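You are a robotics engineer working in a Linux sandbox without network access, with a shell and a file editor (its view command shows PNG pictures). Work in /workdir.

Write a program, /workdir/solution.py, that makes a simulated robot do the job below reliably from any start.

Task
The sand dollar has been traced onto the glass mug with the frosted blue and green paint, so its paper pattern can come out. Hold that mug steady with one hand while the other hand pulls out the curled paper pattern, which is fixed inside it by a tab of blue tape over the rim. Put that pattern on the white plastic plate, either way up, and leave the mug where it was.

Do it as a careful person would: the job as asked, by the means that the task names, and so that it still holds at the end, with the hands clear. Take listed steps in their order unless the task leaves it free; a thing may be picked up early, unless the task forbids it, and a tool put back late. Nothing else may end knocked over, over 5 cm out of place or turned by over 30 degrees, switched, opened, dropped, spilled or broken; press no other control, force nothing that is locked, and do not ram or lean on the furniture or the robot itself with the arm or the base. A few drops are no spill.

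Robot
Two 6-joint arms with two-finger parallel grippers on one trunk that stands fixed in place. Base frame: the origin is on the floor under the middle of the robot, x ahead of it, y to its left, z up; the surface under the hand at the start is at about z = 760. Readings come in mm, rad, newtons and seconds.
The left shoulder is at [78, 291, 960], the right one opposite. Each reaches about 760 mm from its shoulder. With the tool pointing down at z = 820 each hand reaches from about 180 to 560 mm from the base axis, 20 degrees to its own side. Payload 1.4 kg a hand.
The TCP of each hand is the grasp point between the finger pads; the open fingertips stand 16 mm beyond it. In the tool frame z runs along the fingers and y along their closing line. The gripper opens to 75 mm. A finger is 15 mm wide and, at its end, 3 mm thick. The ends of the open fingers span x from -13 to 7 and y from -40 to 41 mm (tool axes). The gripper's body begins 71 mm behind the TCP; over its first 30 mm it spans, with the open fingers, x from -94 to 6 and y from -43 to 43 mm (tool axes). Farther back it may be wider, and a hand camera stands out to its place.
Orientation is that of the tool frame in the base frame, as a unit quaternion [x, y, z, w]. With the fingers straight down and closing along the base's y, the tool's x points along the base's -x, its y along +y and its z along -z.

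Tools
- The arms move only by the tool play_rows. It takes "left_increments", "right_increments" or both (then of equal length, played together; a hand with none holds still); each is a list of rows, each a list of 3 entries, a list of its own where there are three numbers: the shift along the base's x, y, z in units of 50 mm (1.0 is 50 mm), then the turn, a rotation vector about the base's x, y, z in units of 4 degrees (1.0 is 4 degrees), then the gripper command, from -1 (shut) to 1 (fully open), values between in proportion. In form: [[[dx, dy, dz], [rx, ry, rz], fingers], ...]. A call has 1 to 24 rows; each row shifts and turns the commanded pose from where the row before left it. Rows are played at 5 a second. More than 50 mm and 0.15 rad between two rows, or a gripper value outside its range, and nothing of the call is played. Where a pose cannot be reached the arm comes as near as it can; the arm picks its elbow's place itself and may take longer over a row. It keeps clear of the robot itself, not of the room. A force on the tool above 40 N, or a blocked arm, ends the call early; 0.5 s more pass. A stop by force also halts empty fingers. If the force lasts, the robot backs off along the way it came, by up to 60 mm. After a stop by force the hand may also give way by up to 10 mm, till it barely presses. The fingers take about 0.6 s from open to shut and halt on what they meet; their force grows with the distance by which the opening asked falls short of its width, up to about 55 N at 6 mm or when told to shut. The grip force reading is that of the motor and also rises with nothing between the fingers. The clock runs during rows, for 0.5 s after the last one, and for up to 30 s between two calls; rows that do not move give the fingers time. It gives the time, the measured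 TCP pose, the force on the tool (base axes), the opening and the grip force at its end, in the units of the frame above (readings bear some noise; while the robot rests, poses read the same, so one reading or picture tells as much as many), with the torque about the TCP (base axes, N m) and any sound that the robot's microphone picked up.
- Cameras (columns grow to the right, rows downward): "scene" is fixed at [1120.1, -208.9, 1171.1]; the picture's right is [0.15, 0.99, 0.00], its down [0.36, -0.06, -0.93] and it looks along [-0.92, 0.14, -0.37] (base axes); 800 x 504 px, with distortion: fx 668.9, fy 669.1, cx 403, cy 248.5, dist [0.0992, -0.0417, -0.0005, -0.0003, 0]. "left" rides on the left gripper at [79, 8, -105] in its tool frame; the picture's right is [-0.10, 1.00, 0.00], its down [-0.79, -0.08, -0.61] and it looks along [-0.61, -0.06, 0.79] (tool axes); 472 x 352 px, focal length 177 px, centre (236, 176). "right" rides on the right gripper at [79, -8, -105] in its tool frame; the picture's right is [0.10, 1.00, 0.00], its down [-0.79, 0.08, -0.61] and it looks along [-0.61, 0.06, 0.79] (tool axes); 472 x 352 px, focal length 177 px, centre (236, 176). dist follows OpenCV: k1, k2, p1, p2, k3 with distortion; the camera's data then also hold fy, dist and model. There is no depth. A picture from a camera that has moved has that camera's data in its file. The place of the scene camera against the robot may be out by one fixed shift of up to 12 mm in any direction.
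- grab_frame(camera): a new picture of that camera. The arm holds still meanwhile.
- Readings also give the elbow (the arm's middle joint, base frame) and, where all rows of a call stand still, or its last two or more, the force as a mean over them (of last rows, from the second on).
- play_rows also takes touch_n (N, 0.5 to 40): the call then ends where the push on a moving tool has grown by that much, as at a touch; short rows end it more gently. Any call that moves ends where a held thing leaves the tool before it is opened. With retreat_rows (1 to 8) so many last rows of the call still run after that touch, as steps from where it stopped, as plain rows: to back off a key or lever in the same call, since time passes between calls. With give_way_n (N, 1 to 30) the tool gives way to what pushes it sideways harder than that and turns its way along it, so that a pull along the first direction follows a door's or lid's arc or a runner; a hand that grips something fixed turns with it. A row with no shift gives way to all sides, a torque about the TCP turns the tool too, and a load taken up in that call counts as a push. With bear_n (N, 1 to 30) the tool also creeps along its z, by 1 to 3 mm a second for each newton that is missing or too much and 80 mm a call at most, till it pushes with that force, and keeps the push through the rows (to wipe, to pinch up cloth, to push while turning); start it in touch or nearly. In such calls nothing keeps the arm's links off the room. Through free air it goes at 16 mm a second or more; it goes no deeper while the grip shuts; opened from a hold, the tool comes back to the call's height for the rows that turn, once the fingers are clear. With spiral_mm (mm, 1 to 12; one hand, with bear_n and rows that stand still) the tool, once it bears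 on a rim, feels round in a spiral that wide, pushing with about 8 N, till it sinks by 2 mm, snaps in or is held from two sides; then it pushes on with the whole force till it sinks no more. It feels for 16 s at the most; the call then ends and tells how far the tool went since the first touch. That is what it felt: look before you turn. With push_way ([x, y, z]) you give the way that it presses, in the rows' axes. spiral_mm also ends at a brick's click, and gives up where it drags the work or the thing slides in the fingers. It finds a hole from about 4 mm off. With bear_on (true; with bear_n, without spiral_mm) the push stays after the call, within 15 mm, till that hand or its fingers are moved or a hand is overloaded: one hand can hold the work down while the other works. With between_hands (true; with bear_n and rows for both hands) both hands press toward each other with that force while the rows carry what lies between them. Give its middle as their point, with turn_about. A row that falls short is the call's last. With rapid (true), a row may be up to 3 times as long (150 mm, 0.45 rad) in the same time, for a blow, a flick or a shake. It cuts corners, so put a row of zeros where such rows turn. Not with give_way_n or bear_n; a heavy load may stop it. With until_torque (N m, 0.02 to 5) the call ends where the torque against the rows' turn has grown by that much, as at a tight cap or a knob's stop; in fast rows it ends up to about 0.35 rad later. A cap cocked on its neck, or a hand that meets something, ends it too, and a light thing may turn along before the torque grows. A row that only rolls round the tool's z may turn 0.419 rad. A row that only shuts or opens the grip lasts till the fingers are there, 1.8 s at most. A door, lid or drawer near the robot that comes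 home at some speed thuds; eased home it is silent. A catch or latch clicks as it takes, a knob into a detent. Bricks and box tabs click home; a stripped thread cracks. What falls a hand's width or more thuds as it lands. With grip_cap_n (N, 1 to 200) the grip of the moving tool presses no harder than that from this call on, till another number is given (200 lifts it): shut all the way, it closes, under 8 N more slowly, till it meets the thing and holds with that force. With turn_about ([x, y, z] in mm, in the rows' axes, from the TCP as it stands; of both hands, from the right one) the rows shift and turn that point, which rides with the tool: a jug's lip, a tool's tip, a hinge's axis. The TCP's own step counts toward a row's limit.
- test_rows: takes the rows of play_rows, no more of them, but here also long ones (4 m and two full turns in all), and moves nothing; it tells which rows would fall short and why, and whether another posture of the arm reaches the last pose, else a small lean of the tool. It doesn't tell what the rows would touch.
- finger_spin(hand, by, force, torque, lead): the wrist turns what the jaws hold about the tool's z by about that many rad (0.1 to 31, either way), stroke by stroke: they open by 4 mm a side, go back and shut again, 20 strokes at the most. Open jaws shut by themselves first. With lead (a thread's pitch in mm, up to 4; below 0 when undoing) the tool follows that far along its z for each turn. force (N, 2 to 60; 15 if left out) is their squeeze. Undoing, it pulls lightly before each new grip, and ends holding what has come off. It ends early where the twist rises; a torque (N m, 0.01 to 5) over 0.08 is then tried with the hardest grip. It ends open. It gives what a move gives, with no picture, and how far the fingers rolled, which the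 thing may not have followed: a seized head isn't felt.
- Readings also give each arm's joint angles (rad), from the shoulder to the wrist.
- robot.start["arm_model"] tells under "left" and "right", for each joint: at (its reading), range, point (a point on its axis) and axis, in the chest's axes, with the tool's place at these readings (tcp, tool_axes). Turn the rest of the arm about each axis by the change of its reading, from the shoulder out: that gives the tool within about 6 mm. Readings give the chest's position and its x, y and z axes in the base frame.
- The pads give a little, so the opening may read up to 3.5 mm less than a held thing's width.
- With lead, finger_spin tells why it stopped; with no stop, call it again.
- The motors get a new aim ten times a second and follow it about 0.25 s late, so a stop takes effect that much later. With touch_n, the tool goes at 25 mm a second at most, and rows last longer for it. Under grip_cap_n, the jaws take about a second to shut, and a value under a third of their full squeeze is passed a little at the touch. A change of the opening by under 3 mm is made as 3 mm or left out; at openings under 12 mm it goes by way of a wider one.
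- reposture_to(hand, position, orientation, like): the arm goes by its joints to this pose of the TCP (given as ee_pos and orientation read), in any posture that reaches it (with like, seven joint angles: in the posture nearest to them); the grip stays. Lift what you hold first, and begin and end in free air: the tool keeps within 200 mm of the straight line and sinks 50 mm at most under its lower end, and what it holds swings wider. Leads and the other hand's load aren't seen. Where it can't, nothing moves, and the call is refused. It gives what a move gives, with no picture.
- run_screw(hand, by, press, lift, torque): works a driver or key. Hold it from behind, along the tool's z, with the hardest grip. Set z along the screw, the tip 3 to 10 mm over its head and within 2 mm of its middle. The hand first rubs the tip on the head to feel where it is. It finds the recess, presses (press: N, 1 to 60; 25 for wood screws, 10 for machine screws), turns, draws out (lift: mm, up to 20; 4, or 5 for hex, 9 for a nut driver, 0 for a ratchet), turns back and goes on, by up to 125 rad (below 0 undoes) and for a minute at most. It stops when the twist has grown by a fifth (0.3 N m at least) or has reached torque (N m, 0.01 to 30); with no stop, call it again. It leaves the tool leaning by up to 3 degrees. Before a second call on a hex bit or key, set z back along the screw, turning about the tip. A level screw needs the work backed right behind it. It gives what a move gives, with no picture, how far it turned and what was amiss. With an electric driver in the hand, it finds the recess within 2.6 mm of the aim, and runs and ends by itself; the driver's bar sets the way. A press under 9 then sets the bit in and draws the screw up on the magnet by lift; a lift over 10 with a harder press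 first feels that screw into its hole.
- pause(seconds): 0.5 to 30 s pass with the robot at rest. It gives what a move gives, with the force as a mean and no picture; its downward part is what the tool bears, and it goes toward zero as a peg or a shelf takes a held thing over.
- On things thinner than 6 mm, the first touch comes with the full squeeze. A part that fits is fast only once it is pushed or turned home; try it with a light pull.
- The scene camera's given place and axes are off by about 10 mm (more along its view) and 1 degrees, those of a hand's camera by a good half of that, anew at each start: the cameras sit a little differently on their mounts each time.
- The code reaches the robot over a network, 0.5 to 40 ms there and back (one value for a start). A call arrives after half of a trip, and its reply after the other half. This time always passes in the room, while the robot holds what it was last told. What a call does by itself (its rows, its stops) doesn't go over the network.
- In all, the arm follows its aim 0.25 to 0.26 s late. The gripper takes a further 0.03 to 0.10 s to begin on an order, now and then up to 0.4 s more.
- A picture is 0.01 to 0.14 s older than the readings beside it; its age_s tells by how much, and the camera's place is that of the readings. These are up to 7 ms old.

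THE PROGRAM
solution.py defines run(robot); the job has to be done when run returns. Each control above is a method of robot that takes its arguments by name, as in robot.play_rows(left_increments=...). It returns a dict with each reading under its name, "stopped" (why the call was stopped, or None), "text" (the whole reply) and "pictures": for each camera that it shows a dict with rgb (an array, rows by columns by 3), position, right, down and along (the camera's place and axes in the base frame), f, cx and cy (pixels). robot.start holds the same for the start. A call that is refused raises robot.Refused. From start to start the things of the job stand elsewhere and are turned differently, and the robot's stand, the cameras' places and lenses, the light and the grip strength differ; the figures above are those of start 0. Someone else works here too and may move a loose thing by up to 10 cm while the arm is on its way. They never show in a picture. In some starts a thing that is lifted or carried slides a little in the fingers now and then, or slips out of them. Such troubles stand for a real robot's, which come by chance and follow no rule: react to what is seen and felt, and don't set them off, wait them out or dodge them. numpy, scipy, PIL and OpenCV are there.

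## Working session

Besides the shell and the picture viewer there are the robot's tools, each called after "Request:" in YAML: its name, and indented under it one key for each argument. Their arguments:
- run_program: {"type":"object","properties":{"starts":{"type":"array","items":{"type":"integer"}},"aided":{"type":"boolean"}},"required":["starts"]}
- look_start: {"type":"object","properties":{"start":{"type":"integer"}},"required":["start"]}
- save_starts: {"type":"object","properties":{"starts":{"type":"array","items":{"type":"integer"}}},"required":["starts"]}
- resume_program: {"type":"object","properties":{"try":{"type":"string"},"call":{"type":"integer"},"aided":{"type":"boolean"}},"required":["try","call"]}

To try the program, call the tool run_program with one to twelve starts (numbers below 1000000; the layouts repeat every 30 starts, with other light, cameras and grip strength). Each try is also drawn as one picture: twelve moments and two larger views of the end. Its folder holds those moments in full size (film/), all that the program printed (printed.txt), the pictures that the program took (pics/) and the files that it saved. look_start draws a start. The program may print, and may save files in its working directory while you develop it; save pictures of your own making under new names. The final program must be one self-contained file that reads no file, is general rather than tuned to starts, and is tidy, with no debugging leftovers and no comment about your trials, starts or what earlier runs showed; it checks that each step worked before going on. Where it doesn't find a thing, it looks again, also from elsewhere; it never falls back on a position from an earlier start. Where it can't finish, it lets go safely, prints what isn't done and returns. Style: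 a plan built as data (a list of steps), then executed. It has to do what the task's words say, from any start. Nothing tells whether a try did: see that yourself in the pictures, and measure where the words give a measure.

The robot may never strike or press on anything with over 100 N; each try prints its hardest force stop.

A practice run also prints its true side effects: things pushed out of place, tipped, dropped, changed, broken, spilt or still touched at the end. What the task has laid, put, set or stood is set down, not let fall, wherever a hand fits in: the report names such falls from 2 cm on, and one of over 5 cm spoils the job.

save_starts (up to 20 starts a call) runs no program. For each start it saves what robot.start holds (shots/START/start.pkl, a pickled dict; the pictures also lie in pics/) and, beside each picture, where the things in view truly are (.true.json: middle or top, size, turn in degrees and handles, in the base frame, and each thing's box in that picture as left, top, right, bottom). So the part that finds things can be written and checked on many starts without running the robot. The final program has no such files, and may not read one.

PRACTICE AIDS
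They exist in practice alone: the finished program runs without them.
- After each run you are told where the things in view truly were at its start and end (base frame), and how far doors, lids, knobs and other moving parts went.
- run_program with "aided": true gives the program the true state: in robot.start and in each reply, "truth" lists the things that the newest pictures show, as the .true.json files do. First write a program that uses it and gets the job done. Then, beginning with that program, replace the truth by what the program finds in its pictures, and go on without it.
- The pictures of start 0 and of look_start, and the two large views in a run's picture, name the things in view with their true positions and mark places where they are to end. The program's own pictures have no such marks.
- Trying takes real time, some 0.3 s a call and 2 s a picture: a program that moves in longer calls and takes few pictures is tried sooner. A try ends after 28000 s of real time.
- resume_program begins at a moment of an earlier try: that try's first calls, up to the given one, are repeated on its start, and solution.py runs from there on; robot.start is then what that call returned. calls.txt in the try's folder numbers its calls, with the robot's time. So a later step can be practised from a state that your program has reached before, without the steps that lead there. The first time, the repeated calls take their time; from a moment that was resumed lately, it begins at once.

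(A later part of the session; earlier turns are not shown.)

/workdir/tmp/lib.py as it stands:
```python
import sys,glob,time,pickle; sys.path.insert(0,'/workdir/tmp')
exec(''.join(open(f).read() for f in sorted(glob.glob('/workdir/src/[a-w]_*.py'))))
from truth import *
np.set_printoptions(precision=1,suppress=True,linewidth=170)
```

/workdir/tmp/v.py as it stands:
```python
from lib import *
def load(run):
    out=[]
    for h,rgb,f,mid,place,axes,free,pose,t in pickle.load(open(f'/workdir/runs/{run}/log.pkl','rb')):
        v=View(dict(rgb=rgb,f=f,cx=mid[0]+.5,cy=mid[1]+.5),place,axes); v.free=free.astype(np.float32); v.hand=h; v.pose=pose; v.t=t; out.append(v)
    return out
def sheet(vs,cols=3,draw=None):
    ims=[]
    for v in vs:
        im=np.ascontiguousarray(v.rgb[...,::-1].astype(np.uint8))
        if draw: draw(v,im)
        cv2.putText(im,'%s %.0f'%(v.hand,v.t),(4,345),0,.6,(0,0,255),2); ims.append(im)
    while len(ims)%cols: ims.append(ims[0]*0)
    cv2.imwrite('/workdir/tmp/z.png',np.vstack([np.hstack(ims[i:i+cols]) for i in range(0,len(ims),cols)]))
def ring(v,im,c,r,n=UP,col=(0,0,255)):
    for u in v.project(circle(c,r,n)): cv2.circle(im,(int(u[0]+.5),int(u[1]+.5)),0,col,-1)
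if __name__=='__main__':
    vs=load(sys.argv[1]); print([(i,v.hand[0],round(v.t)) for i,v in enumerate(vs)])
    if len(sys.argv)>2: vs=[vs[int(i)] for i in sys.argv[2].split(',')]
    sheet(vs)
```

Request:
run_program:
  starts: [2,3,4,6,7,9,10,11,12,17,20,25]

```text
start 2: the program ran to its end; ended at 132 s after 100 calls; force stops 0; side effects: none; picture: runs/012_start2/film.png
truly, at the start (base frame, mm): painted glass mug middle [556.0, -75.0, 807.0], turned 36.0 degrees; taped pattern middle [608.0, -86.0, 822.0], turned 36.0 degrees; plastic plate middle [518.0, -360.0, 769.0], turned 22.0 degrees; blank glass mug middle [713.0, 631.0, 807.0], turned 70.0 degrees
truly, at the end (base frame, mm): painted glass mug middle [560.0, -71.0, 807.0], turned 41.0 degrees; taped pattern middle [613.0, -78.0, 822.0], turned 41.0 degrees; plastic plate middle [518.0, -360.0, 769.0], turned 22.0 degrees; blue-stained cup middle [863.0, -177.0, 820.0], turned -90.0 degrees; soft-grip round brush middle [849.0, -48.0, 764.0], turned 22.0 degrees; paper towel middle [862.0, -67.0, 761.0], its own corners [[731.0, -39.0, 761.0], [787.0, -178.0, 761.0], [993.0, -95.0, 761.0], [938.0, 43.0, 761.0]], 100% lying open; soft-grip flat brush middle [850.0, -35.0, 765.0], turned 18.0 degrees; upturned paint cap middle [845.0, 71.0, 768.0], turned -70.0 degrees; detail brush middle [927.0, -132.0, 764.0], turned 93.0 degrees; mixing cup middle [720.0, -435.0, 780.0], turned -90.0 degrees; grey bottle flip lid middle [973.0, 14.0, 867.0], turned to -0.0 degrees (shut 0.0, open 150.0); bottle cap middle [974.0, 14.0, 854.0], turned -106.0 degrees; ochre-stained cup middle [972.0, -233.0, 828.0], turned -90.0 degrees; nozzle cap middle [975.0, -148.0, 772.0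], turned 36.0 degrees; grey paint bottle middle [974.0, 14.0, 810.0], turned -106.0 degrees; flow medium bottle flip lid middle [1015.0, -94.0, 867.0], turned to -0.0 degrees (shut 0.0, open 150.0)
truly, parts that move: grey bottle flip lid turns from 0 (shut) to 150 (open) degrees: -0 at the start, -0 to -0 on the way, -0 at the end; flow medium bottle flip lid turns from 0 (shut) to 150 (open) degrees: -0 at the start, -0 to -0 on the way, -0 at the end
-464.7 1038.9] [2.5, -0.3, 0.7] 31.7 ['stops so far: 1']
    t100 left [499.4 -41.1 943.4] [-4.5, 9.3, -2.8] 32.3 ['stops so far: 1']
    t100 mug left (array([582.1, -54.5]), 320, True, 'read', array([580.1, -55.8, 851.7]), array([1.3, 0.8]))
    t103 left [521.6 -25.2 912.7] [-5.0, 7.8, -0.3] 32.3 ['stops so far: 1']
    t103 left [521.5 -23.7 907.6] [1.3, -2.0, 1.4] 32.3 ['stops so far: 1']
    t104 left [520.8 -22.9 906.6] [1.9, -3.7, 0.3] 32.3 ['stops so far: 1']
    t105 left [520.8 -22.7 907.8] [-5.5, 6.7, -1.0] 32.3 ['stops so far: 1']
    t106 left [521.  -22.9 909.9] [-4.1, 4.5, -2.2] 32.3 ['stops so far: 1']
        fit_rim [ 1.9  2.1 -0.3] [1.4 0.9] sup 0.53 h 38
    t107 left [539.1 -15.  899.2] [2.0, -2.9, 2.6] 32.3 ['stops so far: 1']
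    t108 left [537.8 -13.3 882.6] [2.1, -4.0, 1.0] 32.3 ['stops so far: 1']
        fit_rim [ 6.5  0.2 -4.1] [6.8 1.5] sup 0.42 h -2
    t109 left [556.9  -3.4 842.3] [-8.9, 9.2, 1.7] 32.3 ['stops so far: 1']
    t110 left [560.   -6.1 847.6] [-3.6, 2.6, 0.3] 32.3 ['stops so far: 1']
    t111 left [561.   -4.5 847.2] [0.8, -2.1, 1.8] 32.3 ['stops so far: 1']
    t111 left [558.5  -2.6 842.9] [0.4, -2.2, 0.1] 32.3 ['stops so far: 1']
    t112 left [558.7  -2.9 844. ] [-7.7, 7.2, 0.6] 32.3 ['stops so far: 1']
    t113 left [559.8  -3.7 847.7] [-2.6, 2.7, -0.7] 32.3 ['stops so far: 1']
    t116 left [559.9  -5.6 849.1] [-0.5, 1.4, 1.3] 5.8 ['stops so far: 1']
    t116 shut left 5.8 23.9 [559.9  -5.6 849.1]
t116 pull the pattern out
    t120 right [ 597.9 -132.   953.5] [4.2, -0.8, 1.1] 31.7 ['stops so far: 1']
    t120 mug right (array([585.1, -59.7]), 322, True, 'read', array([575.2, -60.8, 840.6]), array([5. , 0.6]))
    t122 right [ 611.2 -116.   906.6] [-11.3, -2.6, -1.9] 31.7 ['stops so far: 1']
        fit_rim [-2.8 -0.8 -7.5] [7.3 1.4] sup 0.49 h 99
    t124 right [ 612.2 -108.1  867.1] [-11.8, -2.3, -1.4] 31.7 ['stops so far: 1']
        fit_rim [-1.  -5.9  5.6] [8.1 1.4] sup 0.12 h 58
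Couldn't pull the pattern out: the mug stands elsewhere now
    t125 right [ 613.3 -107.5  869.4] [0.6, 0.3, 0.7] 31.7 ['stops so far: 1']
    t126 right [ 599.5 -119.2  900.7] [6.8, 2.5, -2.3] 31.7 ['stops so far: 1']
    t127 right [ 607.6 -117.3  934. ] [-2.0, -0.7, 0.2] 31.7 ['stops so far: 1']
    t129 left [559.6  -5.6 849.1] [-2.3, 1.7, -0.6] 31.7 ['stops so far: 1']
    t131 left [514.6 -24.5 917.9] [-0.9, 3.6, -2.5] 31.7 ['stops so far: 1']
    t132 left [515.2 -25.2 945.2] [0.8, 0.4, -3.1] 31.7 ['stops so far: 1']

start 3: the program ran to its end; ended at 70 s after 52 calls; force stops 0; side effects: none; picture: runs/012_start3/film.png
truly, at the start (base frame, mm): painted glass mug middle [414.0, 130.0, 807.0], turned -35.0 degrees; taped pattern middle [420.0, 77.0, 822.0], turned -35.0 degrees; plastic plate middle [460.0, -245.0, 769.0], turned -54.0 degrees
truly, at the end (base frame, mm): painted glass mug middle [419.0, 115.0, 807.0], turned -20.0 degrees; taped pattern middle [438.0, 65.0, 822.0], turned -20.0 degrees; plastic plate middle [460.0, -245.0, 769.0], turned -54.0 degrees; masking tape roll middle [741.0, 309.0, 772.0], turned -65.0 degrees; upturned paint cap middle [795.0, 121.0, 768.0], turned -70.0 degrees; primer cap middle [808.0, 271.0, 841.0], turned -6.0 degrees; primer bottle middle [808.0, 271.0, 803.0], turned -6.0 degrees; stirring stick middle [620.0, -500.0, 761.0], turned -84.0 degrees; soft-grip flat brush middle [800.0, 15.0, 765.0], turned 18.0 degrees; soft-grip round brush middle [799.0, 2.0, 764.0], turned 22.0 degrees; paper towel middle [812.0, -17.0, 761.0], its own corners [[681.0, 11.0, 761.0], [737.0, -128.0, 761.0], [943.0, -45.0, 761.0], [888.0, 93.0, 761.0]], 100% lying open
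truly, parts that move: grey bottle flip lid turns from 0 (shut) to 150 (open) degrees: -0 at the start, -0 to -0 on the way, -0 at the end
 mug
    t0 mug left (array([428.6, 107.8]), 244, True, 'read', array([437.3, 102.9, 863.7]), array([-5.7,  3.2]))
    t5 mug left (array([430. , 102.5]), 243, True, 'read', array([439.4,  95.5, 861. ]), array([-5. ,  3.8]))
t5 have the mug within reach of both hands
    roles right 10.2 (352, 42) (139, 62) [np.float64(0.9), np.float64(1.0)]
t5 hold the mug
    t12 mug left (array([422.1,  94.9]), 250, True, 'read', array([426.2,  94.5, 858.5]), array([-3.3,  0.3]))
        fit_rim [ -3.1 -19.6  -3.2] [-5.1  7.2] sup 0.28 h 70
        fit_rim [-6.9  9.   0.7] [-2.9 -1. ] sup 0.23 h 14
    t25 shut left 10.1 27.1 [474.9 120.6 858.3]
Couldn't hold the mug: the fingers missed the mug's wall
t29 find the plate
    t31 plate right [ 459.6 -249.4  777. ]
t31 find the mug
    t34 mug left (array([436.6,  93.7]), 258, True, 'read', array([451.4,  83.4, 868.4]), array([-5.4,  3.7]))
    t36 mug left (array([436.5,  92.4]), 260, True, 'read', array([446. ,  85.1, 860.5]), array([-5.2,  4. ]))
t36 have the mug within reach of both hands
    roles right 7.8 (354, 24) (158, 54) [np.float64(0.9), np.float64(1.0)]
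t36 hold the mug
    t42 mug left (array([461.4,  61.3]), 260, False, 'read', array([458.2,  71.9, 852.2]), array([ 2.4, -7.8]))
Couldn't hold the mug: the mug stands elsewhere now
t42 find the plate
    t46 plate right [ 459.1 -248.4  777. ]
t46 find the mug
    t48 mug left (array([437.1,  92.6]), 260, True, 'read', array([450.2,  82.7, 867.1]), array([-4.9,  3.7]))
    t50 mug left (array([436.7,  92.5]), 259, True, 'read', array([445.9,  85.3, 860. ]), array([-5. ,  3.9]))
t50 have the mug within reach of both hands
    roles right 7.9 (354, 24) (158, 54) [np.float64(0.9), np.float64(1.0)]
t50 hold the mug
    t56 mug left (array([462.3,  58.9]), 259, False, 'read', array([459.3,  69.6, 851. ]), array([ 2.2, -7.8]))
Couldn't hold the mug: the mug stands elsewhere now
t56 find the plate
    t59 plate right [ 459.3 -247.4  777. ]
t59 find the mug
    t62 mug left (array([436.6,  93. ]), 260, True, 'read', array([450.3,  82.8, 867.6]), array([-5.1,  3.8]))
    t64 mug left (array([436.9,  92.4]), 260, True, 'read', array([446.3,  85.2, 859.8]), array([-5.1,  3.9]))
t64 have the mug within reach of both hands
    roles right 7.8 (354, 24) (158, 54) [np.float64(0.9), np.float64(1.0)]
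t64 hold the mug
    t70 mug left (array([461.3,  59.9]), 260, False, 'read', array([458.1,  70.7, 851.3]), array([ 2.3, -8. ]))
Couldn't hold the mug: the mug stands elsewhere now

start 4: the program ran to its end; ended at 160 s after 113 calls; force stops 0; side effects: none; picture: runs/012_start4/film.png
truly, at the start (base frame, mm): painted glass mug middle [431.0, 29.0, 807.0], turned 35.0 degrees; taped pattern middle [483.0, 17.0, 822.0], turned 35.0 degrees; plastic plate middle [408.0, -276.0, 769.0], turned 106.0 degrees; mixing cup middle [620.0, -385.0, 780.0], turned -90.0 degrees
truly, at the end (base frame, mm): painted glass mug middle [432.0, 30.0, 807.0], turned 39.0 degrees; taped pattern middle [484.0, 21.0, 822.0], turned 39.0 degrees; plastic plate middle [408.0, -276.0, 769.0], turned 106.0 degrees; blue-stained cup middle [763.0, -127.0, 820.0], turned -90.0 degrees; soft-grip round brush middle [749.0, 2.0, 764.0], turned 22.0 degrees; soft-grip flat brush middle [750.0, 15.0, 765.0], turned 18.0 degrees; paper towel middle [762.0, -17.0, 761.0], its own corners [[631.0, 11.0, 761.0], [687.0, -128.0, 761.0], [893.0, -45.0, 761.0], [838.0, 93.0, 761.0]], 100% lying open; upturned paint cap middle [745.0, 121.0, 768.0], turned -70.0 degrees; masking tape roll middle [691.0, 309.0, 772.0], turned -65.0 degrees; primer cap middle [758.0, 271.0, 841.0], turned -6.0 degrees; detail brush middle [827.0, -82.0, 764.0], turned 93.0 degrees; primer bottle middle [758.0, 271.0, 803.0], turned -6.0 degrees; mixing cup middle [620.0, -385.0, 780.0], turned -90.0 degrees; grey bottle flip lid middle [873.0, 64.0, 867.0], turned to -0.0 degrees (shut 0.0, open 150.0); bottle cap middle [874.0, 64.0, 854.0], turned -106.0 degrees
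truly, parts that move: grey bottle flip lid turns from 0 (shut) to 150 (open) degrees: -0 at the start, -0 to -0 on the way, -0 at the end
loat64(1.0)]
t48 hold the mug
    t54 mug left (array([446.1,  41.7]), 312, True, 'read', array([443.9,  39.2, 856.5]), array([1.7, 1.9]))
        fit_rim [ 1.2 -0.3 -0.2] [1.4 2. ] sup 0.70 h 182
        fit_rim [ 0.2  0.7 -0.3] [1.2 2. ] sup 0.69 h 154
    t65 shut left 6.1 51.5 [401.5  69.4 854.4]
t65 pull the pattern out
    t69 mug right (array([461.6,  45.4]), 315, True, 'read', array([454.5,  52.1, 833. ]), array([ 3.3, -3.2]))
        fit_rim [ -2.4 -16.1   5.3] [1.3 7.6] sup 0.19 h 46
Couldn't pull the pattern out: the mug stands elsewhere now
t80 find the plate
    t82 plate right [ 406.6 -282.3  777. ]
t82 find the mug
    t86 mug left (array([446.4,  37.5]), 312, True, 'read', array([444.3,  36.5, 851.6]), array([0.8, 0.4]))
    t89 mug left (array([449.3,  41.2]), 312, True, 'read', array([445.9,  40.3, 853.4]), array([1.7, 0.5]))
t89 have the mug within reach of both hands
    roles right 6.7 (352, 48) (192, -10) [np.float64(0.98), np.float64(1.0)]
t89 hold the mug
    t95 mug left (array([446.9,  42.2]), 314, True, 'read', array([444.7,  39.6, 856. ]), array([1.6, 1.9]))
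        fit_rim [ 0.2 -0.4  0.9] [1.4 2. ] sup 0.71 h 181
        fit_rim [-0.6 -0.3 -0.8] [1.2 2. ] sup 0.72 h 157
    t105 shut left 6.1 49.9 [401.8  67.7 853.7]
t105 pull the pattern out
    t109 mug right (array([464. ,  44.3]), 318, True, 'read', array([456.4,  52.3, 833.1]), array([ 3.5, -3.6]))
        fit_rim [ 3.2  3.  -0.2] [ 0.8 -4.7] sup 0.14 h 85
Couldn't pull the pattern out: the mug stands elsewhere now
t120 find the plate
    t123 plate right [ 406.2 -282.   777. ]
t123 find the mug
    t127 mug left (array([447.4,  37.9]), 314, True, 'read', array([445.1,  36.9, 851.9]), array([0.9, 0.4]))
    t129 mug left (array([450. ,  42.4]), 314, True, 'read', array([446.8,  40.6, 852.8]), array([1.6, 0.9]))
t129 have the mug within reach of both hands
    roles right 6.6 (352, 48) (192, -10) [np.float64(0.98), np.float64(1.0)]
t129 hold the mug
    t136 mug left (array([447.4,  42.4]), 316, True, 'read', array([445.2,  39.7, 856.3]), array([1.6, 2. ]))
        fit_rim [ 0.5 -0.   0.3] [1.4 2. ] sup 0.71 h 182
        fit_rim [ 0.3  0.6 -0.6] [1.3 1.9] sup 0.71 h 156
    t145 shut left 6.3 33.2 [399.5  68.  853.5]
t145 pull the pattern out
    t149 mug right (array([457.6,  49. ]), 318, True, 'read', array([451.6,  52.7, 834. ]), array([ 2.8, -1.8]))
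        fit_rim [ -1.5 -10.2   2. ] [1.9 5.1] sup 0.16 h 55
Couldn't pull the pattern out: the mug stands elsewhere now

start 6: the program ran to its end; ended at 73 s after 57 calls; force stops 0; side effects: none; picture: runs/012_start6/film.png
truly, at the start (base frame, mm): painted glass mug middle [342.0, 41.0, 807.0], turned 32.0 degrees; taped pattern middle [393.0, 26.0, 822.0], turned 32.0 degrees; plastic plate middle [346.0, -288.0, 769.0], turned -104.0 degrees; mixing cup middle [620.0, -335.0, 780.0], turned -90.0 degrees; stirring stick middle [570.0, -450.0, 761.0], turned -84.0 degrees
truly, at the end (base frame, mm): painted glass mug middle [339.0, 40.0, 807.0], turned 29.0 degrees; taped pattern middle [334.0, -296.0, 774.0], turned 30.0 degrees; plastic plate middle [345.0, -287.0, 769.0], turned -104.0 degrees; stirring stick middle [570.0, -450.0, 761.0], turned -84.0 degrees; mixing cup middle [620.0, -335.0, 780.0], turned -90.0 degrees
t0 find the plate
    t0 plate left None
    t0 plate right [ 344.8 -287.7  777. ]
t0 find the mug
    t0 mug left (array([361. ,  55.7]), 308, True, 'read', array([356.5,  56.8, 851.9]), array([ 2.7, -0.7]))
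    t5 mug left (array([363.2,  55.8]), 308, True, 'read', array([359.2,  58.1, 851.3]), array([ 2.1, -1.2]))
t5 have the mug within reach of both hands
    roles right 5.9 (352, 42) (177, -10) [np.float64(1.0), np.float64(1.0)]
t5 hold the mug
    t11 mug left (array([357.6,  55. ]), 308, True, 'read', array([353.2,  54.8, 853.7]), array([2.7, 0.1]))
        fit_rim [-0.1 -1.7  0.8] [2.9 0.3] sup 0.74 h 171
        fit_rim [ 1.7 -0.2 -0.1] [2.9 0.5] sup 0.70 h 145
    t27 shut left 5.9 27.1 [325.   95.7 855.1]
t27 pull the pattern out
    t31 mug right (array([363.3,  51.4]), 309, True, 'read', array([359.9,  55.3, 858.3]), array([ 1.9, -2.2]))
        fit_rim [ 1.6 -1.5  0. ] [ 2.2 -2.1] sup 0.45 h 89
        fit_rim [-0.2 -0.5  0.2] [ 2.4 -1.8] sup 0.49 h 57
    t40 right [391.8   7.  858.4] [-1.5, -1.1, 2.0] 10.1 ['heard: pop']
    t40 shut right 10.1 30.5 [391.8   7.  858.4]
t46 let go of the mug
t49 lay the pattern on the plate
        fit_plate [ 2.8 -0.3 -1.5] [ 3.8 -0.1] sup 0.62 h 126
t68 see that the pattern lies on the plate
t71 take the hands clear
Done.

start 7: the program ran to its end; ended at 81 s after 59 calls; force stops 0; side effects: none; picture: runs/012_start7/film.png
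truly, at the start (base frame, mm): painted glass mug middle [416.0, 249.0, 807.0], turned 151.0 degrees; taped pattern middle [404.0, 301.0, 822.0], turned 151.0 degrees; plastic plate middle [355.0, -153.0, 769.0], turned 24.0 degrees; masking tape roll middle [691.0, 359.0, 772.0], turned -65.0 degrees
truly, at the end (base frame, mm): painted glass mug middle [418.0, 248.0, 807.0], turned 149.0 degrees; taped pattern middle [350.0, -142.0, 774.0], turned -167.0 degrees; plastic plate middle [355.0, -153.0, 769.0], turned 24.0 degrees; stirring stick middle [570.0, -450.0, 761.0], turned -84.0 degrees; mixing cup middle [620.0, -335.0, 780.0], turned -90.0 degrees
t0 find the plate
    t0 plate left None
    t0 plate right [ 347.8 -149.   777. ]
t0 find the mug
    t0 mug left None
    t0 mug right (array([402.2, 261.4]), 67, True, 'read', array([402.2, 264.1, 862.5]), array([ 0. , -1.7]))
    t6 mug left (array([399.3, 260.1]), 64, True, 'read', array([398. , 259.3, 851.3]), array([0.7, 0.4]))
t6 have the mug within reach of both hands
    roles left 7.3 (5, 12) (212, 54) [np.float64(0.98), np.float64(1.0)]
t6 hold the mug
    t12 mug right (array([397.6, 263.2]), 66, True, 'read', array([397. , 266.9, 863.1]), array([ 0.4, -2.6]))
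        fit_rim [ 1.7 -1.6  1.2] [ 0.3 -2.6] sup 0.61 h 55
        fit_rim [ 0.6 -0.8 -2.4] [ 2.6 -1. ] sup 0.53 h 25
    t25 shut right 5.4 24.4 [407.4 211.  855.4]
t25 pull the pattern out
    t27 mug left (array([398.6, 258.3]), 62, True, 'read', array([398.7, 259.1, 850.5]), array([-0. , -0.4]))
        fit_rim [0.3 0.8 0.3] [ 0.2 -0.3] sup 0.62 h 150
        fit_rim [0.1 0.3 0.1] [-0.1 -0. ] sup 0.55 h 121
    t40 shut left 10.2 28.5 [422.6 310.3 857.9]
    t41 left [421.6 308.2 869.2] [0.3, -0.7, -2.8] 9.9 ['heard: pop']
t46 let go of the mug
t50 lay the pattern on the plate
        fit_plate [-0.2  0.5 -1.7] [-3.1  0.3] sup 0.63 h 85
t70 see that the pattern lies on the plate
t78 take the hands clear
Done.

start 9: the program ran to its end; ended at 94 s after 63 calls; force stops 0; side effects: none; picture: runs/012_start9/film.png
truly, at the start (base frame, mm): painted glass mug middle [485.0, 1.0, 807.0], turned -146.0 degrees; taped pattern middle [433.0, 15.0, 822.0], turned -146.0 degrees; plastic plate middle [411.0, -302.0, 769.0], turned -105.0 degrees; blank glass mug middle [663.0, 681.0, 807.0], turned 70.0 degrees; mixing cup middle [670.0, -385.0, 780.0], turned -90.0 degrees; masking tape roll middle [741.0, 309.0, 772.0], turned -65.0 degrees
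truly, at the end (base frame, mm): painted glass mug middle [487.0, 6.0, 807.0], turned -152.0 degrees; taped pattern middle [398.0, -299.0, 769.0], turned 43.0 degrees; plastic plate middle [409.0, -299.0, 769.0], turned -105.0 degrees; stirring stick middle [620.0, -500.0, 761.0], turned -84.0 degrees
truly, parts that move: flow medium bottle flip lid turns from 0 (shut) to 150 (open) degrees: -0 at the start, -0 to -0 on the way, -0 at the end
t0 find the plate
    t0 plate left None
    t0 plate right [ 413.8 -290.8  777. ]
t0 find the mug
    t0 mug left None
    t0 mug right None
    t7 mug left (array([469. ,  -9.3]), 134, True, 'read', array([465. , -11.3, 845. ]), array([1.4, 0.7]))
    t13 mug right (array([467.1,  -6.9]), 128, True, 'read', array([465.3,   2.1, 858.2]), array([ 1. , -4.9]))
t13 have the mug within reach of both hands
    roles left 7.4 (357, -12) (231, 62) [np.float64(0.95), np.float64(1.0)]
t13 hold the mug
    t17 mug right (array([465.8, -15.1]), 131, True, 'read', array([464.5,  -9.7, 869. ]), array([ 1., -4.]))
        fit_rim [-0.3 -0.7  0. ] [ 0.7 -2.7] sup 0.49 h 35
        fit_rim [-2.   3.3 -3.1] [-0.1 -2.2] sup 0.42 h 15
    t29 shut right 5.4 26.7 [517.3  -8.6 861.9]
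t29 pull the pattern out
    t36 mug left (array([470.9,  -9.4]), 125, True, 'read', array([470.3,   0.8, 855.7]), array([ 0.3, -6.2]))
        fit_rim [-1.1  0.1 -5.2] [ 1.2 -2.3] sup 0.57 h 203
        fit_rim [ 2.4  1.  -0.7] [ 1.9 -1.8] sup 0.57 h 159
    t48 shut left 10.8 24.6 [441.5  46.4 858.9]
    t49 left [442.7  45.3 869.3] [-1.3, 0.9, -1.2] 10.3 ['heard: pop']
t54 let go of the mug
t57 lay the pattern on the plate
        fit_plate [ 2.6  0.7 -1. ] [0.4 0. ] sup 0.81 h 84
t82 see that the pattern lies on the plate
t92 take the hands clear
Done.

start 10: the program ran to its end; ended at 89 s after 59 calls; force stops 0; side effects: none; picture: runs/012_start10/film.png
truly, at the start (base frame, mm): painted glass mug middle [452.0, 266.0, 807.0], turned 48.0 degrees; taped pattern middle [506.0, 265.0, 822.0], turned 48.0 degrees; plastic plate middle [476.0, -61.0, 769.0], turned -162.0 degrees
truly, at the end (base frame, mm): painted glass mug middle [454.0, 266.0, 807.0], turned 48.0 degrees; taped pattern middle [466.0, -59.0, 774.0], turned -53.0 degrees; plastic plate middle [473.0, -53.0, 769.0], turned -162.0 degrees; stirring stick middle [620.0, -500.0, 761.0], turned -84.0 degrees
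t0 find the plate
    t0 plate left [457.1 -58.3 777. ]
t0 find the mug
    t0 mug left (array([466.7, 274.2]), 326, True, 'read', array([468.7, 275.4, 854.7]), array([-1. , -0.6]))
    t4 mug left (array([468.7, 281.6]), 325, True, 'read', array([470. , 283.5, 854.1]), array([-0.7, -1. ]))
t4 have the mug within reach of both hands
    roles left 9.4 (354, 18) (184, 62) [np.float64(1.0), np.float64(0.98)]
t4 hold the mug
    t11 mug right (array([467.6, 285.2]), 334, True, 'read', array([468.7, 284.3, 858.2]), array([-0.8,  0.6]))
        fit_rim [ 2.7 -1.5  0.7] [-0.1  1.2] sup 0.46 h 40
        fit_rim [-0.5 -2.9 -0.4] [-0.7  2. ] sup 0.47 h 16
    t25 shut right 6.3 25.9 [421.5 302.8 854.4]
t25 pull the pattern out
    t29 mug left (array([468.3, 282.4]), 326, True, 'read', array([470. , 283.5, 856.1]), array([-1. , -0.6]))
        fit_rim [-0.5 -0.8 -0.4] [-0.9 -0.7] sup 0.48 h 140
        fit_rim [-0.  -0.5 -0.8] [-0.4 -1.1] sup 0.38 h 110
    t38 shut left 10.8 25.3 [512.4 248.  860.5]
    t39 left [509.5 249.2 868. ] [-3.7, 0.2, -2.6] 9.7 ['heard: pop']
t44 let go of the mug
t48 lay the pattern on the plate
        fit_plate [ 1.4  1.5 -0.3] [-0.8 -0. ] sup 0.79 h 151
t77 see that the pattern lies on the plate
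t86 take the hands clear
Done.

start 11: the program ran to its end; ended at 83 s after 54 calls; force stops 0; side effects: none; picture: runs/012_start11/film.png
truly, at the start (base frame, mm): painted glass mug middle [399.0, 65.0, 807.0], turned 109.0 degrees; taped pattern middle [425.0, 111.0, 822.0], turned 109.0 degrees; plastic plate middle [414.0, -302.0, 769.0], turned 70.0 degrees; mixing cup middle [620.0, -335.0, 780.0], turned -90.0 degrees
truly, at the end (base frame, mm): painted glass mug middle [398.0, 69.0, 807.0], turned 112.0 degrees; taped pattern middle [408.0, -297.0, 769.0], turned 42.0 degrees; plastic plate middle [414.0, -302.0, 769.0], turned 70.0 degrees; stirring stick middle [570.0, -450.0, 761.0], turned -84.0 degrees; mixing cup middle [620.0, -335.0, 780.0], turned -90.0 degrees
truly, parts that move: grey bottle flip lid turns from 0 (shut) to 150 (open) degrees: -0 at the start, -0 to -0 on the way, -0 at the end
t0 find the plate
    t0 plate left None
    t0 plate right [ 407.4 -298.7  777. ]
t0 find the mug
    t0 mug left (array([409. ,  93.7]), 24, True, 'read', array([413.8,  97.5, 846.3]), array([-2. , -1.6]))
    t6 mug left (array([392.7,  75.1]), 28, True, 'read', array([396.6,  71.7, 857.5]), array([-2.1,  1.8]))
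t6 have the mug within reach of both hands
    roles left 7.1 (6, 18) (158, 54) [np.float64(1.0), np.float64(1.0)]
t6 hold the mug
    t15 mug right (array([390.8,  85.3]), 30, True, 'read', array([387.5,  87.9, 857.4]), array([ 2.2, -1.7]))
        fit_rim [ 1.4 -1.8 -0.3] [ 2.4 -1.6] sup 0.59 h 56
        fit_rim [ 0.9  1.9 -0.4] [ 2.4 -1.9] sup 0.49 h 31
    t25 shut right 5.1 27.0 [337.3  79.7 854.9]
t25 pull the pattern out
    t28 mug left (array([391.1,  77. ]), 30, True, 'read', array([393.8,  73.8, 857.1]), array([-1.6,  1.9]))
        fit_rim [-1.7 -0.1  1.2] [-1.8  2.2] sup 0.61 h 152
        fit_rim [-0.1  2.4  0. ] [-1.6  2.8] sup 0.46 h 120
    t40 shut left 10.5 23.5 [436.4 108.9 863. ]
    t42 left [433.9 109.2 868.8] [0.3, -0.2, -2.5] 9.8 ['heard: pop']
t47 let go of the mug
t51 lay the pattern on the plate
        fit_plate [-2.2  1.4 -0.8] [0.8 4.4] sup 0.60 h 153
t72 see that the pattern lies on the plate
t81 take the hands clear
Done.

start 12: the program ran to its end; ended at 297 s after 211 calls; force stops 0; side effects: none; picture: runs/012_start12/film.png
truly, at the start (base frame, mm): painted glass mug middle [533.0, -181.0, 807.0], turned -154.0 degrees; taped pattern middle [484.0, -161.0, 822.0], turned -154.0 degrees; plastic plate middle [461.0, -407.0, 769.0], turned 97.0 degrees
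truly, at the end (base frame, mm): painted glass mug middle [514.0, -197.0, 807.0], turned -164.0 degrees; taped pattern middle [449.0, -400.0, 769.0], turned 65.0 degrees; plastic plate middle [463.0, -408.0, 769.0], turned 98.0 degrees; mixing cup middle [720.0, -435.0, 780.0], turned -90.0 degrees; blue-stained cup middle [863.0, -177.0, 820.0], turned -90.0 degrees; stirring stick middle [670.0, -550.0, 761.0], turned -84.0 degrees
 0.3 -0.7  1. ] [0.  0.7] sup 0.56 h 147
    t176 right [ 440.7 -181.   859.5] [-2.1, -0.3, 1.2] 10.2 ['heard: pop']
    t176 shut right 10.2 24.8 [ 440.7 -181.   859.5]
t183 let go of the mug
t186 lay the pattern on the plate
        fit_plate [-1.  -2.  -0.5] [-0.1 -0.6] sup 0.68 h 99
t210 see that the pattern lies on the plate
t212 put the mug back where it was
    t214 mug right (array([ 497.9, -178. ]), 186, False, 'read', array([ 497.1, -177.6,  852.8]), array([ 0.6, -0.3]))
        fit_rim [-0.1  0.9  0.2] [ 0.6 -0.4] sup 0.81 h 141
        fit_rim [-0.2 -0.5 -0.3] [ 0.7 -0.3] sup 0.68 h 115
    t223 shut right 4.3 53.5 [ 502.2 -230.4  852.1]
    t238 right [ 443.5 -230.6  855.8] [-1.1, 0.6, 0.7] 4.1 []
    t240 right [ 447.9 -229.9  853.3] [-0.7, 1.1, 3.4] 4.1 []
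    t241 right [ 448.7 -229.8  851. ] [-1.4, -0.2, 6.9] 4.1 []
    t242 right [ 448.7 -230.   850. ] [-2.7, -0.2, 9.3] 4.2 []
    t249 mug right (array([ 496.2, -204.4]), 121, False, 'read', array([ 493.8, -202.6,  850.3]), array([ 0.9, -0.7]))
    t252 mug right (array([ 495.1, -203.9]), 121, False, 'read', array([ 494. , -203.2,  852. ]), array([ 0.5, -0.4]))
Couldn't put the mug back where it was: the mug isn't back in its place
t252 find the plate
    t255 plate right [ 463.1 -407.6  777. ]
t255 find the mug
    t257 mug right (array([ 496. , -204.7]), 121, False, 'read', array([ 493.9, -204.1,  851.1]), array([ 0.7, -0.2]))
    t259 mug right (array([ 494.9, -203.3]), 121, False, 'read', array([ 493.9, -202.6,  852. ]), array([ 0.5, -0.4]))
t259 see that the pattern lies on the plate
t262 put the mug back where it was
    t264 mug right (array([ 496.7, -205.5]), 121, False, 'read', array([ 495.9, -205.6,  851.9]), array([0.6, 0. ]))
        fit_rim [ 0.2 -2.5 -0.1] [0.6 0.1] sup 0.74 h 139
        fit_rim [-0.1  1.  -0.2] [0.7 0. ] sup 0.69 h 113
    t277 shut right 4.1 54.2 [ 451.9 -232.4  856.2]
    t287 right [ 444.3 -229.2  856.7] [2.9, 1.2, 0.4] 4.1 []
    t288 right [ 447.7 -228.3  854.7] [-0.2, -0.3, -0.6] 4.1 ["stopped in row 4 (right hand): the force on the tool changed by as much as was asked; the commanded pose now lies on the row's line, as far along as the tool got"]
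    t294 mug right (array([ 496.2, -203.4]), 121, False, 'read', array([ 494. , -201.7,  850.4]), array([ 0.8, -0.7]))
    t296 mug right (array([ 494.8, -203.5]), 121, False, 'read', array([ 493.7, -202.5,  851.9]), array([ 0.5, -0.5]))
Couldn't put the mug back where it was: the mug isn't back in its place

start 17: the program ran to its end; ended at 164 s after 114 calls; force stops 0; side effects: none; picture: runs/012_start17/film.png
truly, at the start (base frame, mm): painted glass mug middle [519.0, 291.0, 807.0], turned -75.0 degrees; taped pattern middle [489.0, 246.0, 822.0], turned -75.0 degrees; plastic plate middle [441.0, -18.0, 769.0], turned -160.0 degrees
truly, at the end (base frame, mm): painted glass mug middle [529.0, 282.0, 807.0], turned -79.0 degrees; taped pattern middle [433.0, -24.0, 769.0], turned -172.0 degrees; plastic plate middle [441.0, -18.0, 769.0], turned -160.0 degrees; stirring stick middle [620.0, -450.0, 761.0], turned -84.0 degrees
truly, parts that move: grey bottle flip lid turns from 0 (shut) to 150 (open) degrees: -0 at the start, -0 to -0 on the way, -0 at the end; white bottle flip lid turns from 0 (shut) to 150 (open) degrees: -0 at the start, -0 to -0 on the way, -0 at the end
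and): the force on the tool changed by as much as was asked; the commanded pose now lies on the row's line, as far along as the tool got"]
    t47 left [428.9 171.8 867.3] [-0.6, -0.1, 0.4] 3.8 ["stopped in row 5 (left hand): the force on the tool changed by as much as was asked; the commanded pose now lies on the row's line, as far along as the tool got"]
    t48 left [428.8 172.1 867. ] [-0.5, -1.3, 0.9] 3.8 ["stopped in row 4 (left hand): the force on the tool changed by as much as was asked; the commanded pose now lies on the row's line, as far along as the tool got"]
    t53 mug left (array([431. , 222.5]), 181, True, 'read', array([439.1, 218.1, 858.5]), array([-2.9,  1.6]))
    t56 mug left (array([430.5, 219.8]), 181, True, 'read', array([436.4, 216.5, 855.9]), array([-2.9,  1.6]))
    roles right 5.7 (8, 48) (178, -10) [np.float64(1.0), np.float64(1.0)]
t56 hold the mug
    t61 mug left (array([428.1, 225.3]), 180, True, 'read', array([433.7, 223. , 851.4]), array([-3.6,  1.5]))
        fit_rim [-0.9  1.1  1.6] [-3.9  1.3] sup 0.76 h 178
        fit_rim [-1.5 -0.1 -0.5] [-3.9  1.1] sup 0.72 h 156
    t75 shut left 6.0 23.1 [483.9 222.1 855.1]
t75 pull the pattern out
    t80 mug right (array([428.6, 232.2]), 175, True, 'read', array([431.2, 233.6, 863.1]), array([-1.7, -0.9]))
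        fit_rim [-0.4 -0.2  0.2] [-1.4 -1. ] sup 0.54 h 76
        fit_rim [-1.6  0.3  0.1] [-1.4 -1.1] sup 0.46 h 43
    t92 shut right 9.8 29.4 [373.6 232.  869.8]
    t94 right [374.9 232.6 876.9] [0.3, 0.9, -1.8] 9.7 ['heard: pop']
t99 let go of the mug
t102 lay the pattern on the plate
        fit_plate [-0.4 -0.2 -2.6] [-2.1  0.4] sup 0.56 h 107
t122 see that the pattern lies on the plate
t126 put the mug back where it was
    t133 mug left (array([431.8, 217.3]), 181, False, 'read', array([437.2, 213.4, 856. ]), array([-3.3,  2.4]))
        fit_rim [-1.7  2.   1.3] [-3.3  2.6] sup 0.69 h 124
        fit_rim [-1.2  0.9 -0.3] [-3.2  2.5] sup 0.68 h 102
    t142 shut left 4.3 55.7 [433.6 164.9 860. ]
    t153 left [550.  215.2 864.2] [-5.2, 0.7, -0.3] 4.1 ["stopped in row 7 (left hand): the force on the tool changed by as much as was asked; the commanded pose now lies on the row's line, as far along as the tool got"]
    t158 mug left (array([536.6, 262.3]), 204, False, 'read', array([544.7, 260.4, 865.8]), array([-3.3,  0.8]))
    t160 mug left (array([536.3, 259.3]), 204, False, 'read', array([542.4, 257.5, 860.6]), array([-3.3,  1. ]))
t160 take the hands clear
Done.

start 20: the program ran to its end; ended at 212 s after 150 calls; force stops 0; side effects: none; picture: runs/012_start20/film.png
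truly, at the start (base frame, mm): painted glass mug middle [552.0, 403.0, 807.0], turned -110.0 degrees; taped pattern middle [502.0, 383.0, 822.0], turned -110.0 degrees; plastic plate middle [506.0, -13.0, 769.0], turned 59.0 degrees
truly, at the end (base frame, mm): painted glass mug middle [546.0, 391.0, 807.0], turned -115.0 degrees; taped pattern middle [497.0, -13.0, 769.0], turned 162.0 degrees; plastic plate middle [506.0, -13.0, 769.0], turned 59.0 degrees
6, 240.2]), 164, True, 'read', array([482.5, 242. , 855.9]), array([-2.5, -0.9]))
t103 have the mug within reach of both hands
    roles right 6.4 (8, 54) (208, -10) [np.float64(0.98), np.float64(1.0)]
t103 hold the mug
    t112 mug left (array([474.1, 243.8]), 164, True, 'read', array([477. , 245.8, 850.9]), array([-1.8, -1.3]))
        fit_rim [-0.8 -0.2  1.3] [-2.  -1.4] sup 0.76 h 174
        fit_rim [-0.5 -0.6 -0.2] [-2.2 -1.4] sup 0.75 h 149
    t122 shut left 5.9 26.8 [525.4 254.8 852.4]
t122 pull the pattern out
    t128 mug right (array([470.1, 254. ]), 156, True, 'read', array([472.7, 256. , 868. ]), array([-1.7, -1.3]))
        fit_rim [-1.3 -0.5  0.8] [-1.5 -1.6] sup 0.57 h 64
        fit_rim [-2.  -0.5  0.2] [-1.8 -1.7] sup 0.39 h 31
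    t141 right [417.4 272.2 873.3] [-4.2, -6.8, 0.2] 9.7 ['heard: pop']
    t141 shut right 9.7 31.0 [417.4 272.2 873.3]
t147 let go of the mug
t150 lay the pattern on the plate
        fit_plate [-3.1  1.2 -2.1] [-2.1 -1.1] sup 0.33 h 113
t170 see that the pattern lies on the plate
t170 put the mug back where it was
    t177 mug left (array([478.1, 239.1]), 164, False, 'read', array([482.6, 239.9, 857.3]), array([-2.8, -0.5]))
        fit_rim [-1.4 -0.7  0.7] [-3.  -0.4] sup 0.87 h 139
        fit_rim [-1.1 -0.6  0.2] [-3.2 -0.5] sup 0.72 h 116
    t188 shut left 4.2 52.9 [465.1 187.8 857.8]
    t198 left [532.4 329.6 866.8] [0.3, 0.2, -1.1] 4.2 ["stopped in row 2 (left hand): the force on the tool changed by as much as was asked; the commanded pose now lies on the row's line, as far along as the tool got"]
    t199 left [529.8 329.5 862.4] [-0.5, -0.4, -1.8] 4.2 ["stopped in row 5 (left hand): the force on the tool changed by as much as was asked; the commanded pose now lies on the row's line, as far along as the tool got"]
    t201 left [530.2 329.1 862. ] [-1.4, -0.1, 0.0] 4.2 ["stopped in row 5 (left hand): the force on the tool changed by as much as was asked; the commanded pose now lies on the row's line, as far along as the tool got"]
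    t202 left [530.2 328.8 861.7] [-3.7, -0.4, -0.6] 4.2 ["stopped in row 4 (left hand): the force on the tool changed by as much as was asked; the commanded pose now lies on the row's line, as far along as the tool got"]
    t207 mug left (array([537.9, 376.3]), 167, False, 'read', array([543.1, 381.7, 861. ]), array([-2.1, -2.2]))
    t209 mug left (array([538.5, 373.3]), 167, False, 'read', array([542.7, 377.3, 858.3]), array([-2.3, -2.2]))
t209 take the hands clear
Done.

start 25: the program ran to its end; ended at 65 s after 38 calls; force stops 0; side effects: none; picture: runs/012_start25/film.png
truly, at the start (base frame, mm): painted glass mug middle [520.0, 215.0, 807.0], turned -75.0 degrees; taped pattern middle [490.0, 170.0, 822.0], turned -75.0 degrees; plastic plate middle [428.0, -200.0, 769.0], turned -59.0 degrees
truly, at the end (base frame, mm): painted glass mug middle [520.0, 215.0, 807.0], turned -75.0 degrees; taped pattern middle [490.0, 170.0, 822.0], turned -75.0 degrees; plastic plate middle [428.0, -200.0, 769.0], turned -59.0 degrees; upturned paint cap middle [795.0, 121.0, 768.0], turned -70.0 degrees; soft-grip flat brush middle [800.0, 15.0, 765.0], turned 18.0 degrees; soft-grip round brush middle [799.0, 2.0, 764.0], turned 22.0 degrees; primer cap middle [808.0, 271.0, 841.0], turned -6.0 degrees; paper towel middle [812.0, -17.0, 761.0], its own corners [[681.0, 11.0, 761.0], [737.0, -128.0, 761.0], [943.0, -45.0, 761.0], [888.0, 93.0, 761.0]], 100% lying open; masking tape roll middle [741.0, 309.0, 772.0], turned -65.0 degrees; primer bottle middle [808.0, 271.0, 803.0], turned -6.0 degrees; blue-stained cup middle [813.0, -127.0, 820.0], turned -90.0 degrees; grey bottle flip lid middle [923.0, 64.0, 867.0], turned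 to -0.0 degrees (shut 0.0, open 150.0); bottle cap middle [924.0, 64.0, 854.0], turned -106.0 degrees; grey paint bottle middle [924.0, 64.0, 810.0], turned -106.0 degrees; sand dollar pattern middle [875.0, 255.0, 761.0], its own corners [[832.0, 252.0, 761.0], [860.0, 215.0, 761.0], [919.0, 259.0, 761.0], [890.0, 296.0, 761.0]], 100% lying open; detail brush middle [877.0, -82.0, 764.0], turned 93.0 degrees
truly, parts that move: grey bottle flip lid turns from 0 (shut) to 150 (open) degrees: -0 at the start, -0 to -0 on the way, -0 at the end; flow medium bottle flip lid turns from 0 (shut) to 150 (open) degrees: -0 at the start, -0 to -0 on the way, -0 at the end
t0 find the plate
    t0 plate left None
    t0 plate right [ 427.6 -185.6  777. ]
t0 find the mug
    t0 mug left None
    t0 mug right (array([510.1, 213.1]), 206, True, 'read', array([520.6, 212.4, 862.2]), array([-4.4,  0.3]))
    t7 mug left (array([527.3, 191.1]), 204, True, 'read', array([532.2, 185.6, 857.6]), array([-2.5,  2.8]))
t7 have the mug within reach of both hands
    roles left 12.7 (352, 54) (126, 62) [np.float64(1.0), np.float64(1.0)]
t7 hold the mug
    t14 mug right None
Couldn't hold the mug: the right hand doesn't see the mug
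t14 find the plate
    t18 plate right [ 427. -197.  777.]
t18 find the mug
    t21 mug left (array([526. , 187.8]), 203, True, 'read', array([532. , 181.1, 863.3]), array([-2.4,  2.7]))
    t24 mug left (array([526.5, 189.3]), 204, True, 'read', array([530.9, 184.7, 859.5]), array([-2.6,  2.7]))
t24 have the mug within reach of both hands
    roles left 12.6 (352, 54) (126, 62) [np.float64(1.0), np.float64(1.0)]
t24 hold the mug
    t31 mug right None
Couldn't hold the mug: the right hand doesn't see the mug
t31 find the plate
    t35 plate right [ 426.4 -198.8  777. ]
t35 find the mug
    t38 mug left (array([526.1, 187.6]), 203, True, 'read', array([532. , 181. , 863.7]), array([-2.4,  2.7]))
    t41 mug left (array([526.7, 189.2]), 204, True, 'read', array([531.2, 184.6, 859.4]), array([-2.6,  2.7]))
t41 have the mug within reach of both hands
    roles left 12.6 (352, 54) (126, 62) [np.float64(1.0), np.float64(1.0)]
t41 hold the mug
    t48 mug right None
Couldn't hold the mug: the right hand doesn't see the mug
t48 find the plate
    t52 plate right [ 427.  -199.3  777. ]
t52 find the mug
    t55 mug left (array([526.2, 187.9]), 204, True, 'read', array([532.5, 181.6, 863.7]), array([-2.6,  2.6]))
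    t58 mug left (array([526.6, 189.7]), 204, True, 'read', array([531.1, 184.9, 859.5]), array([-2.6,  2.8]))
t58 have the mug within reach of both hands
    roles left 12.6 (352, 54) (126, 62) [np.float64(1.0), np.float64(1.0)]
t58 hold the mug
    t64 mug right None
Couldn't hold the mug: the right hand doesn't see the mug
```

```bash
cd /workdir/tmp; head -40 ../runs/012_start2/printed.txt | cut -c1-220; python v.py 012_start4 4,5,6,7,8,9,10,11,12; cp z.png z2.png; python v.py 012_start3 4,5,6,7,8,9,10,11,12
```

```text
t0 find the plate
    t0 plate left None
    t0 plate right None
    t5 plate left [ 530.4 -337.5  777. ]
t5 find the mug
    t5 mug left None
    t5 mug right None
    t8 mug left None
    t11 mug right (array([579. , -59.5]), 310, True, 'read', array([570.8, -64.5, 812.5]), array([2.4, 1.5]))
    t14 mug right (array([580.4, -69.8]), 316, True, 'read', array([571.3, -74.4, 836.3]), array([4.6, 2.4]))
t14 have the mug within reach of both hands
    roles right 9.3 (352, 42) (154, 62) [np.float64(1.0), np.float64(1.0)]
t14 hold the mug
    t21 mug left (array([580.3, -57.5]), 318, True, 'read', array([577.5, -59.1, 849.5]), array([1.6, 0.9]))
        fit_rim [1.8 2.5 1.4] [1.5 0.8] sup 0.53 h 38
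        fit_rim [ 7.1  0.1 -4.1] [7.  1.1] sup 0.51 h -0
    t38 shut left 5.4 23.9 [559.7  -8.9 851. ]
t38 pull the pattern out
    t41 mug right (array([583.4, -65.6]), 320, True, 'read', array([572.8, -65.2, 839.7]), array([ 5.3, -0.2]))
        fit_rim [3.  7.3 0.7] [ 0.1 -5.1] sup 0.23 h 114
Couldn't pull the pattern out: the mug stands elsewhere now
t54 find the plate
    t57 right [ 433.  -328.2 1004.3] [-5.9, 0.7, -5.3] 31.7 ['stops so far: 1', 'stopped in row 10 (right hand): the arm was blocked; the commanded pose is now the measured one']
Couldn't find the plate: stopped in row 10 (right hand): the arm was blocked; the commanded pose is now the measured one
t57 find the plate
    t58 right [ 426.5 -330.4  993.9] [-3.3, 1.9, -3.4] 31.7 ['stops so far: 1']
    t58 plate right None
    t61 left [ 388.5  153.4 1009.8] [7.4, -4.3, 3.8] 32.3 ['stops so far: 1']
    t61 plate left [ 529.5 -333.6  777. ]
t61 find the mug
    t64 right [ 489.6 -114.3  999.7] [-8.8, -3.7, -4.5] 31.7 ['stops so far: 1']
    t64 mug right (array([581.3, -69. ]), 318, True, 'read', array([567.6, -76.2, 835.5]), array([4.9, 2.6]))
    t66 right [533.8 -89.6 955. ] [-2.2, -1.3, 0.8] 31.7 ['stops so far: 1']
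    t66 mug right (array([582. , -66.8]), 320, True, 'read', array([572.3, -71.4, 835.9]), array([4.8, 2.3]))
t66 have the mug within reach of both hands
    roles right 9.2 (352, 42) (212, 54) [np.float64(1.0), np.float64(1.0)]
t66 hold the mug
    t71 right [ 301.9 -465.  1037.7] [3.8, -0.8, 2.8] 31.7 ['stops so far: 1']
    t74 left [528.6 -10.  945.7] [3.3, -0.4, 0.9] 32.3 ['stops so far: 1']
    t74 mug left (array([577.5, -55.8]), 316, True, 'read', array([571.5, -55.8, 849.9]), array([3.6, 0. ]))
[(0, 'l', 0), (1, 'r', 0), (2, 'l', 0), (3, 'l', 0), (4, 'l', 4), (5, 'l', 12), (6, 'l', 14), (7, 'l', 16), (8, 'r', 25), (9, 'r', 31), (10, 'r', 42), (11, 'l', 46), (12, 'l', 48), (13, 'l', 54), (14, 'l', 57), (15, 'l', 59), (16, 'r', 69), (17, 'r', 72), (18, 'r', 82), (19, 'l', 86), (20, 'l', 89), (21, 'l', 95), (22, 'l', 98), (23, 'l', 100), (24, 'r', 109), (25, 'r', 112), (26, 'r', 123), (27, 'l', 127), (28, 'l', 129), (29, 'l', 136), (30, 'l', 138), (31, 'l', 140), (32, 'r', 149), (33, 'r', 152)]
[(0, 'l', 0), (1, 'r', 0), (2, 'l', 0), (3, 'r', 0), (4, 'l', 0), (5, 'l', 5), (6, 'l', 12), (7, 'l', 14), (8, 'l', 17), (9, 'r', 31), (10, 'l', 34), (11, 'l', 36), (12, 'l', 42), (13, 'r', 46), (14, 'l', 48), (15, 'l', 50), (16, 'l', 56), (17, 'r', 59), (18, 'l', 62), (19, 'l', 64), (20, 'l', 70)]
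```

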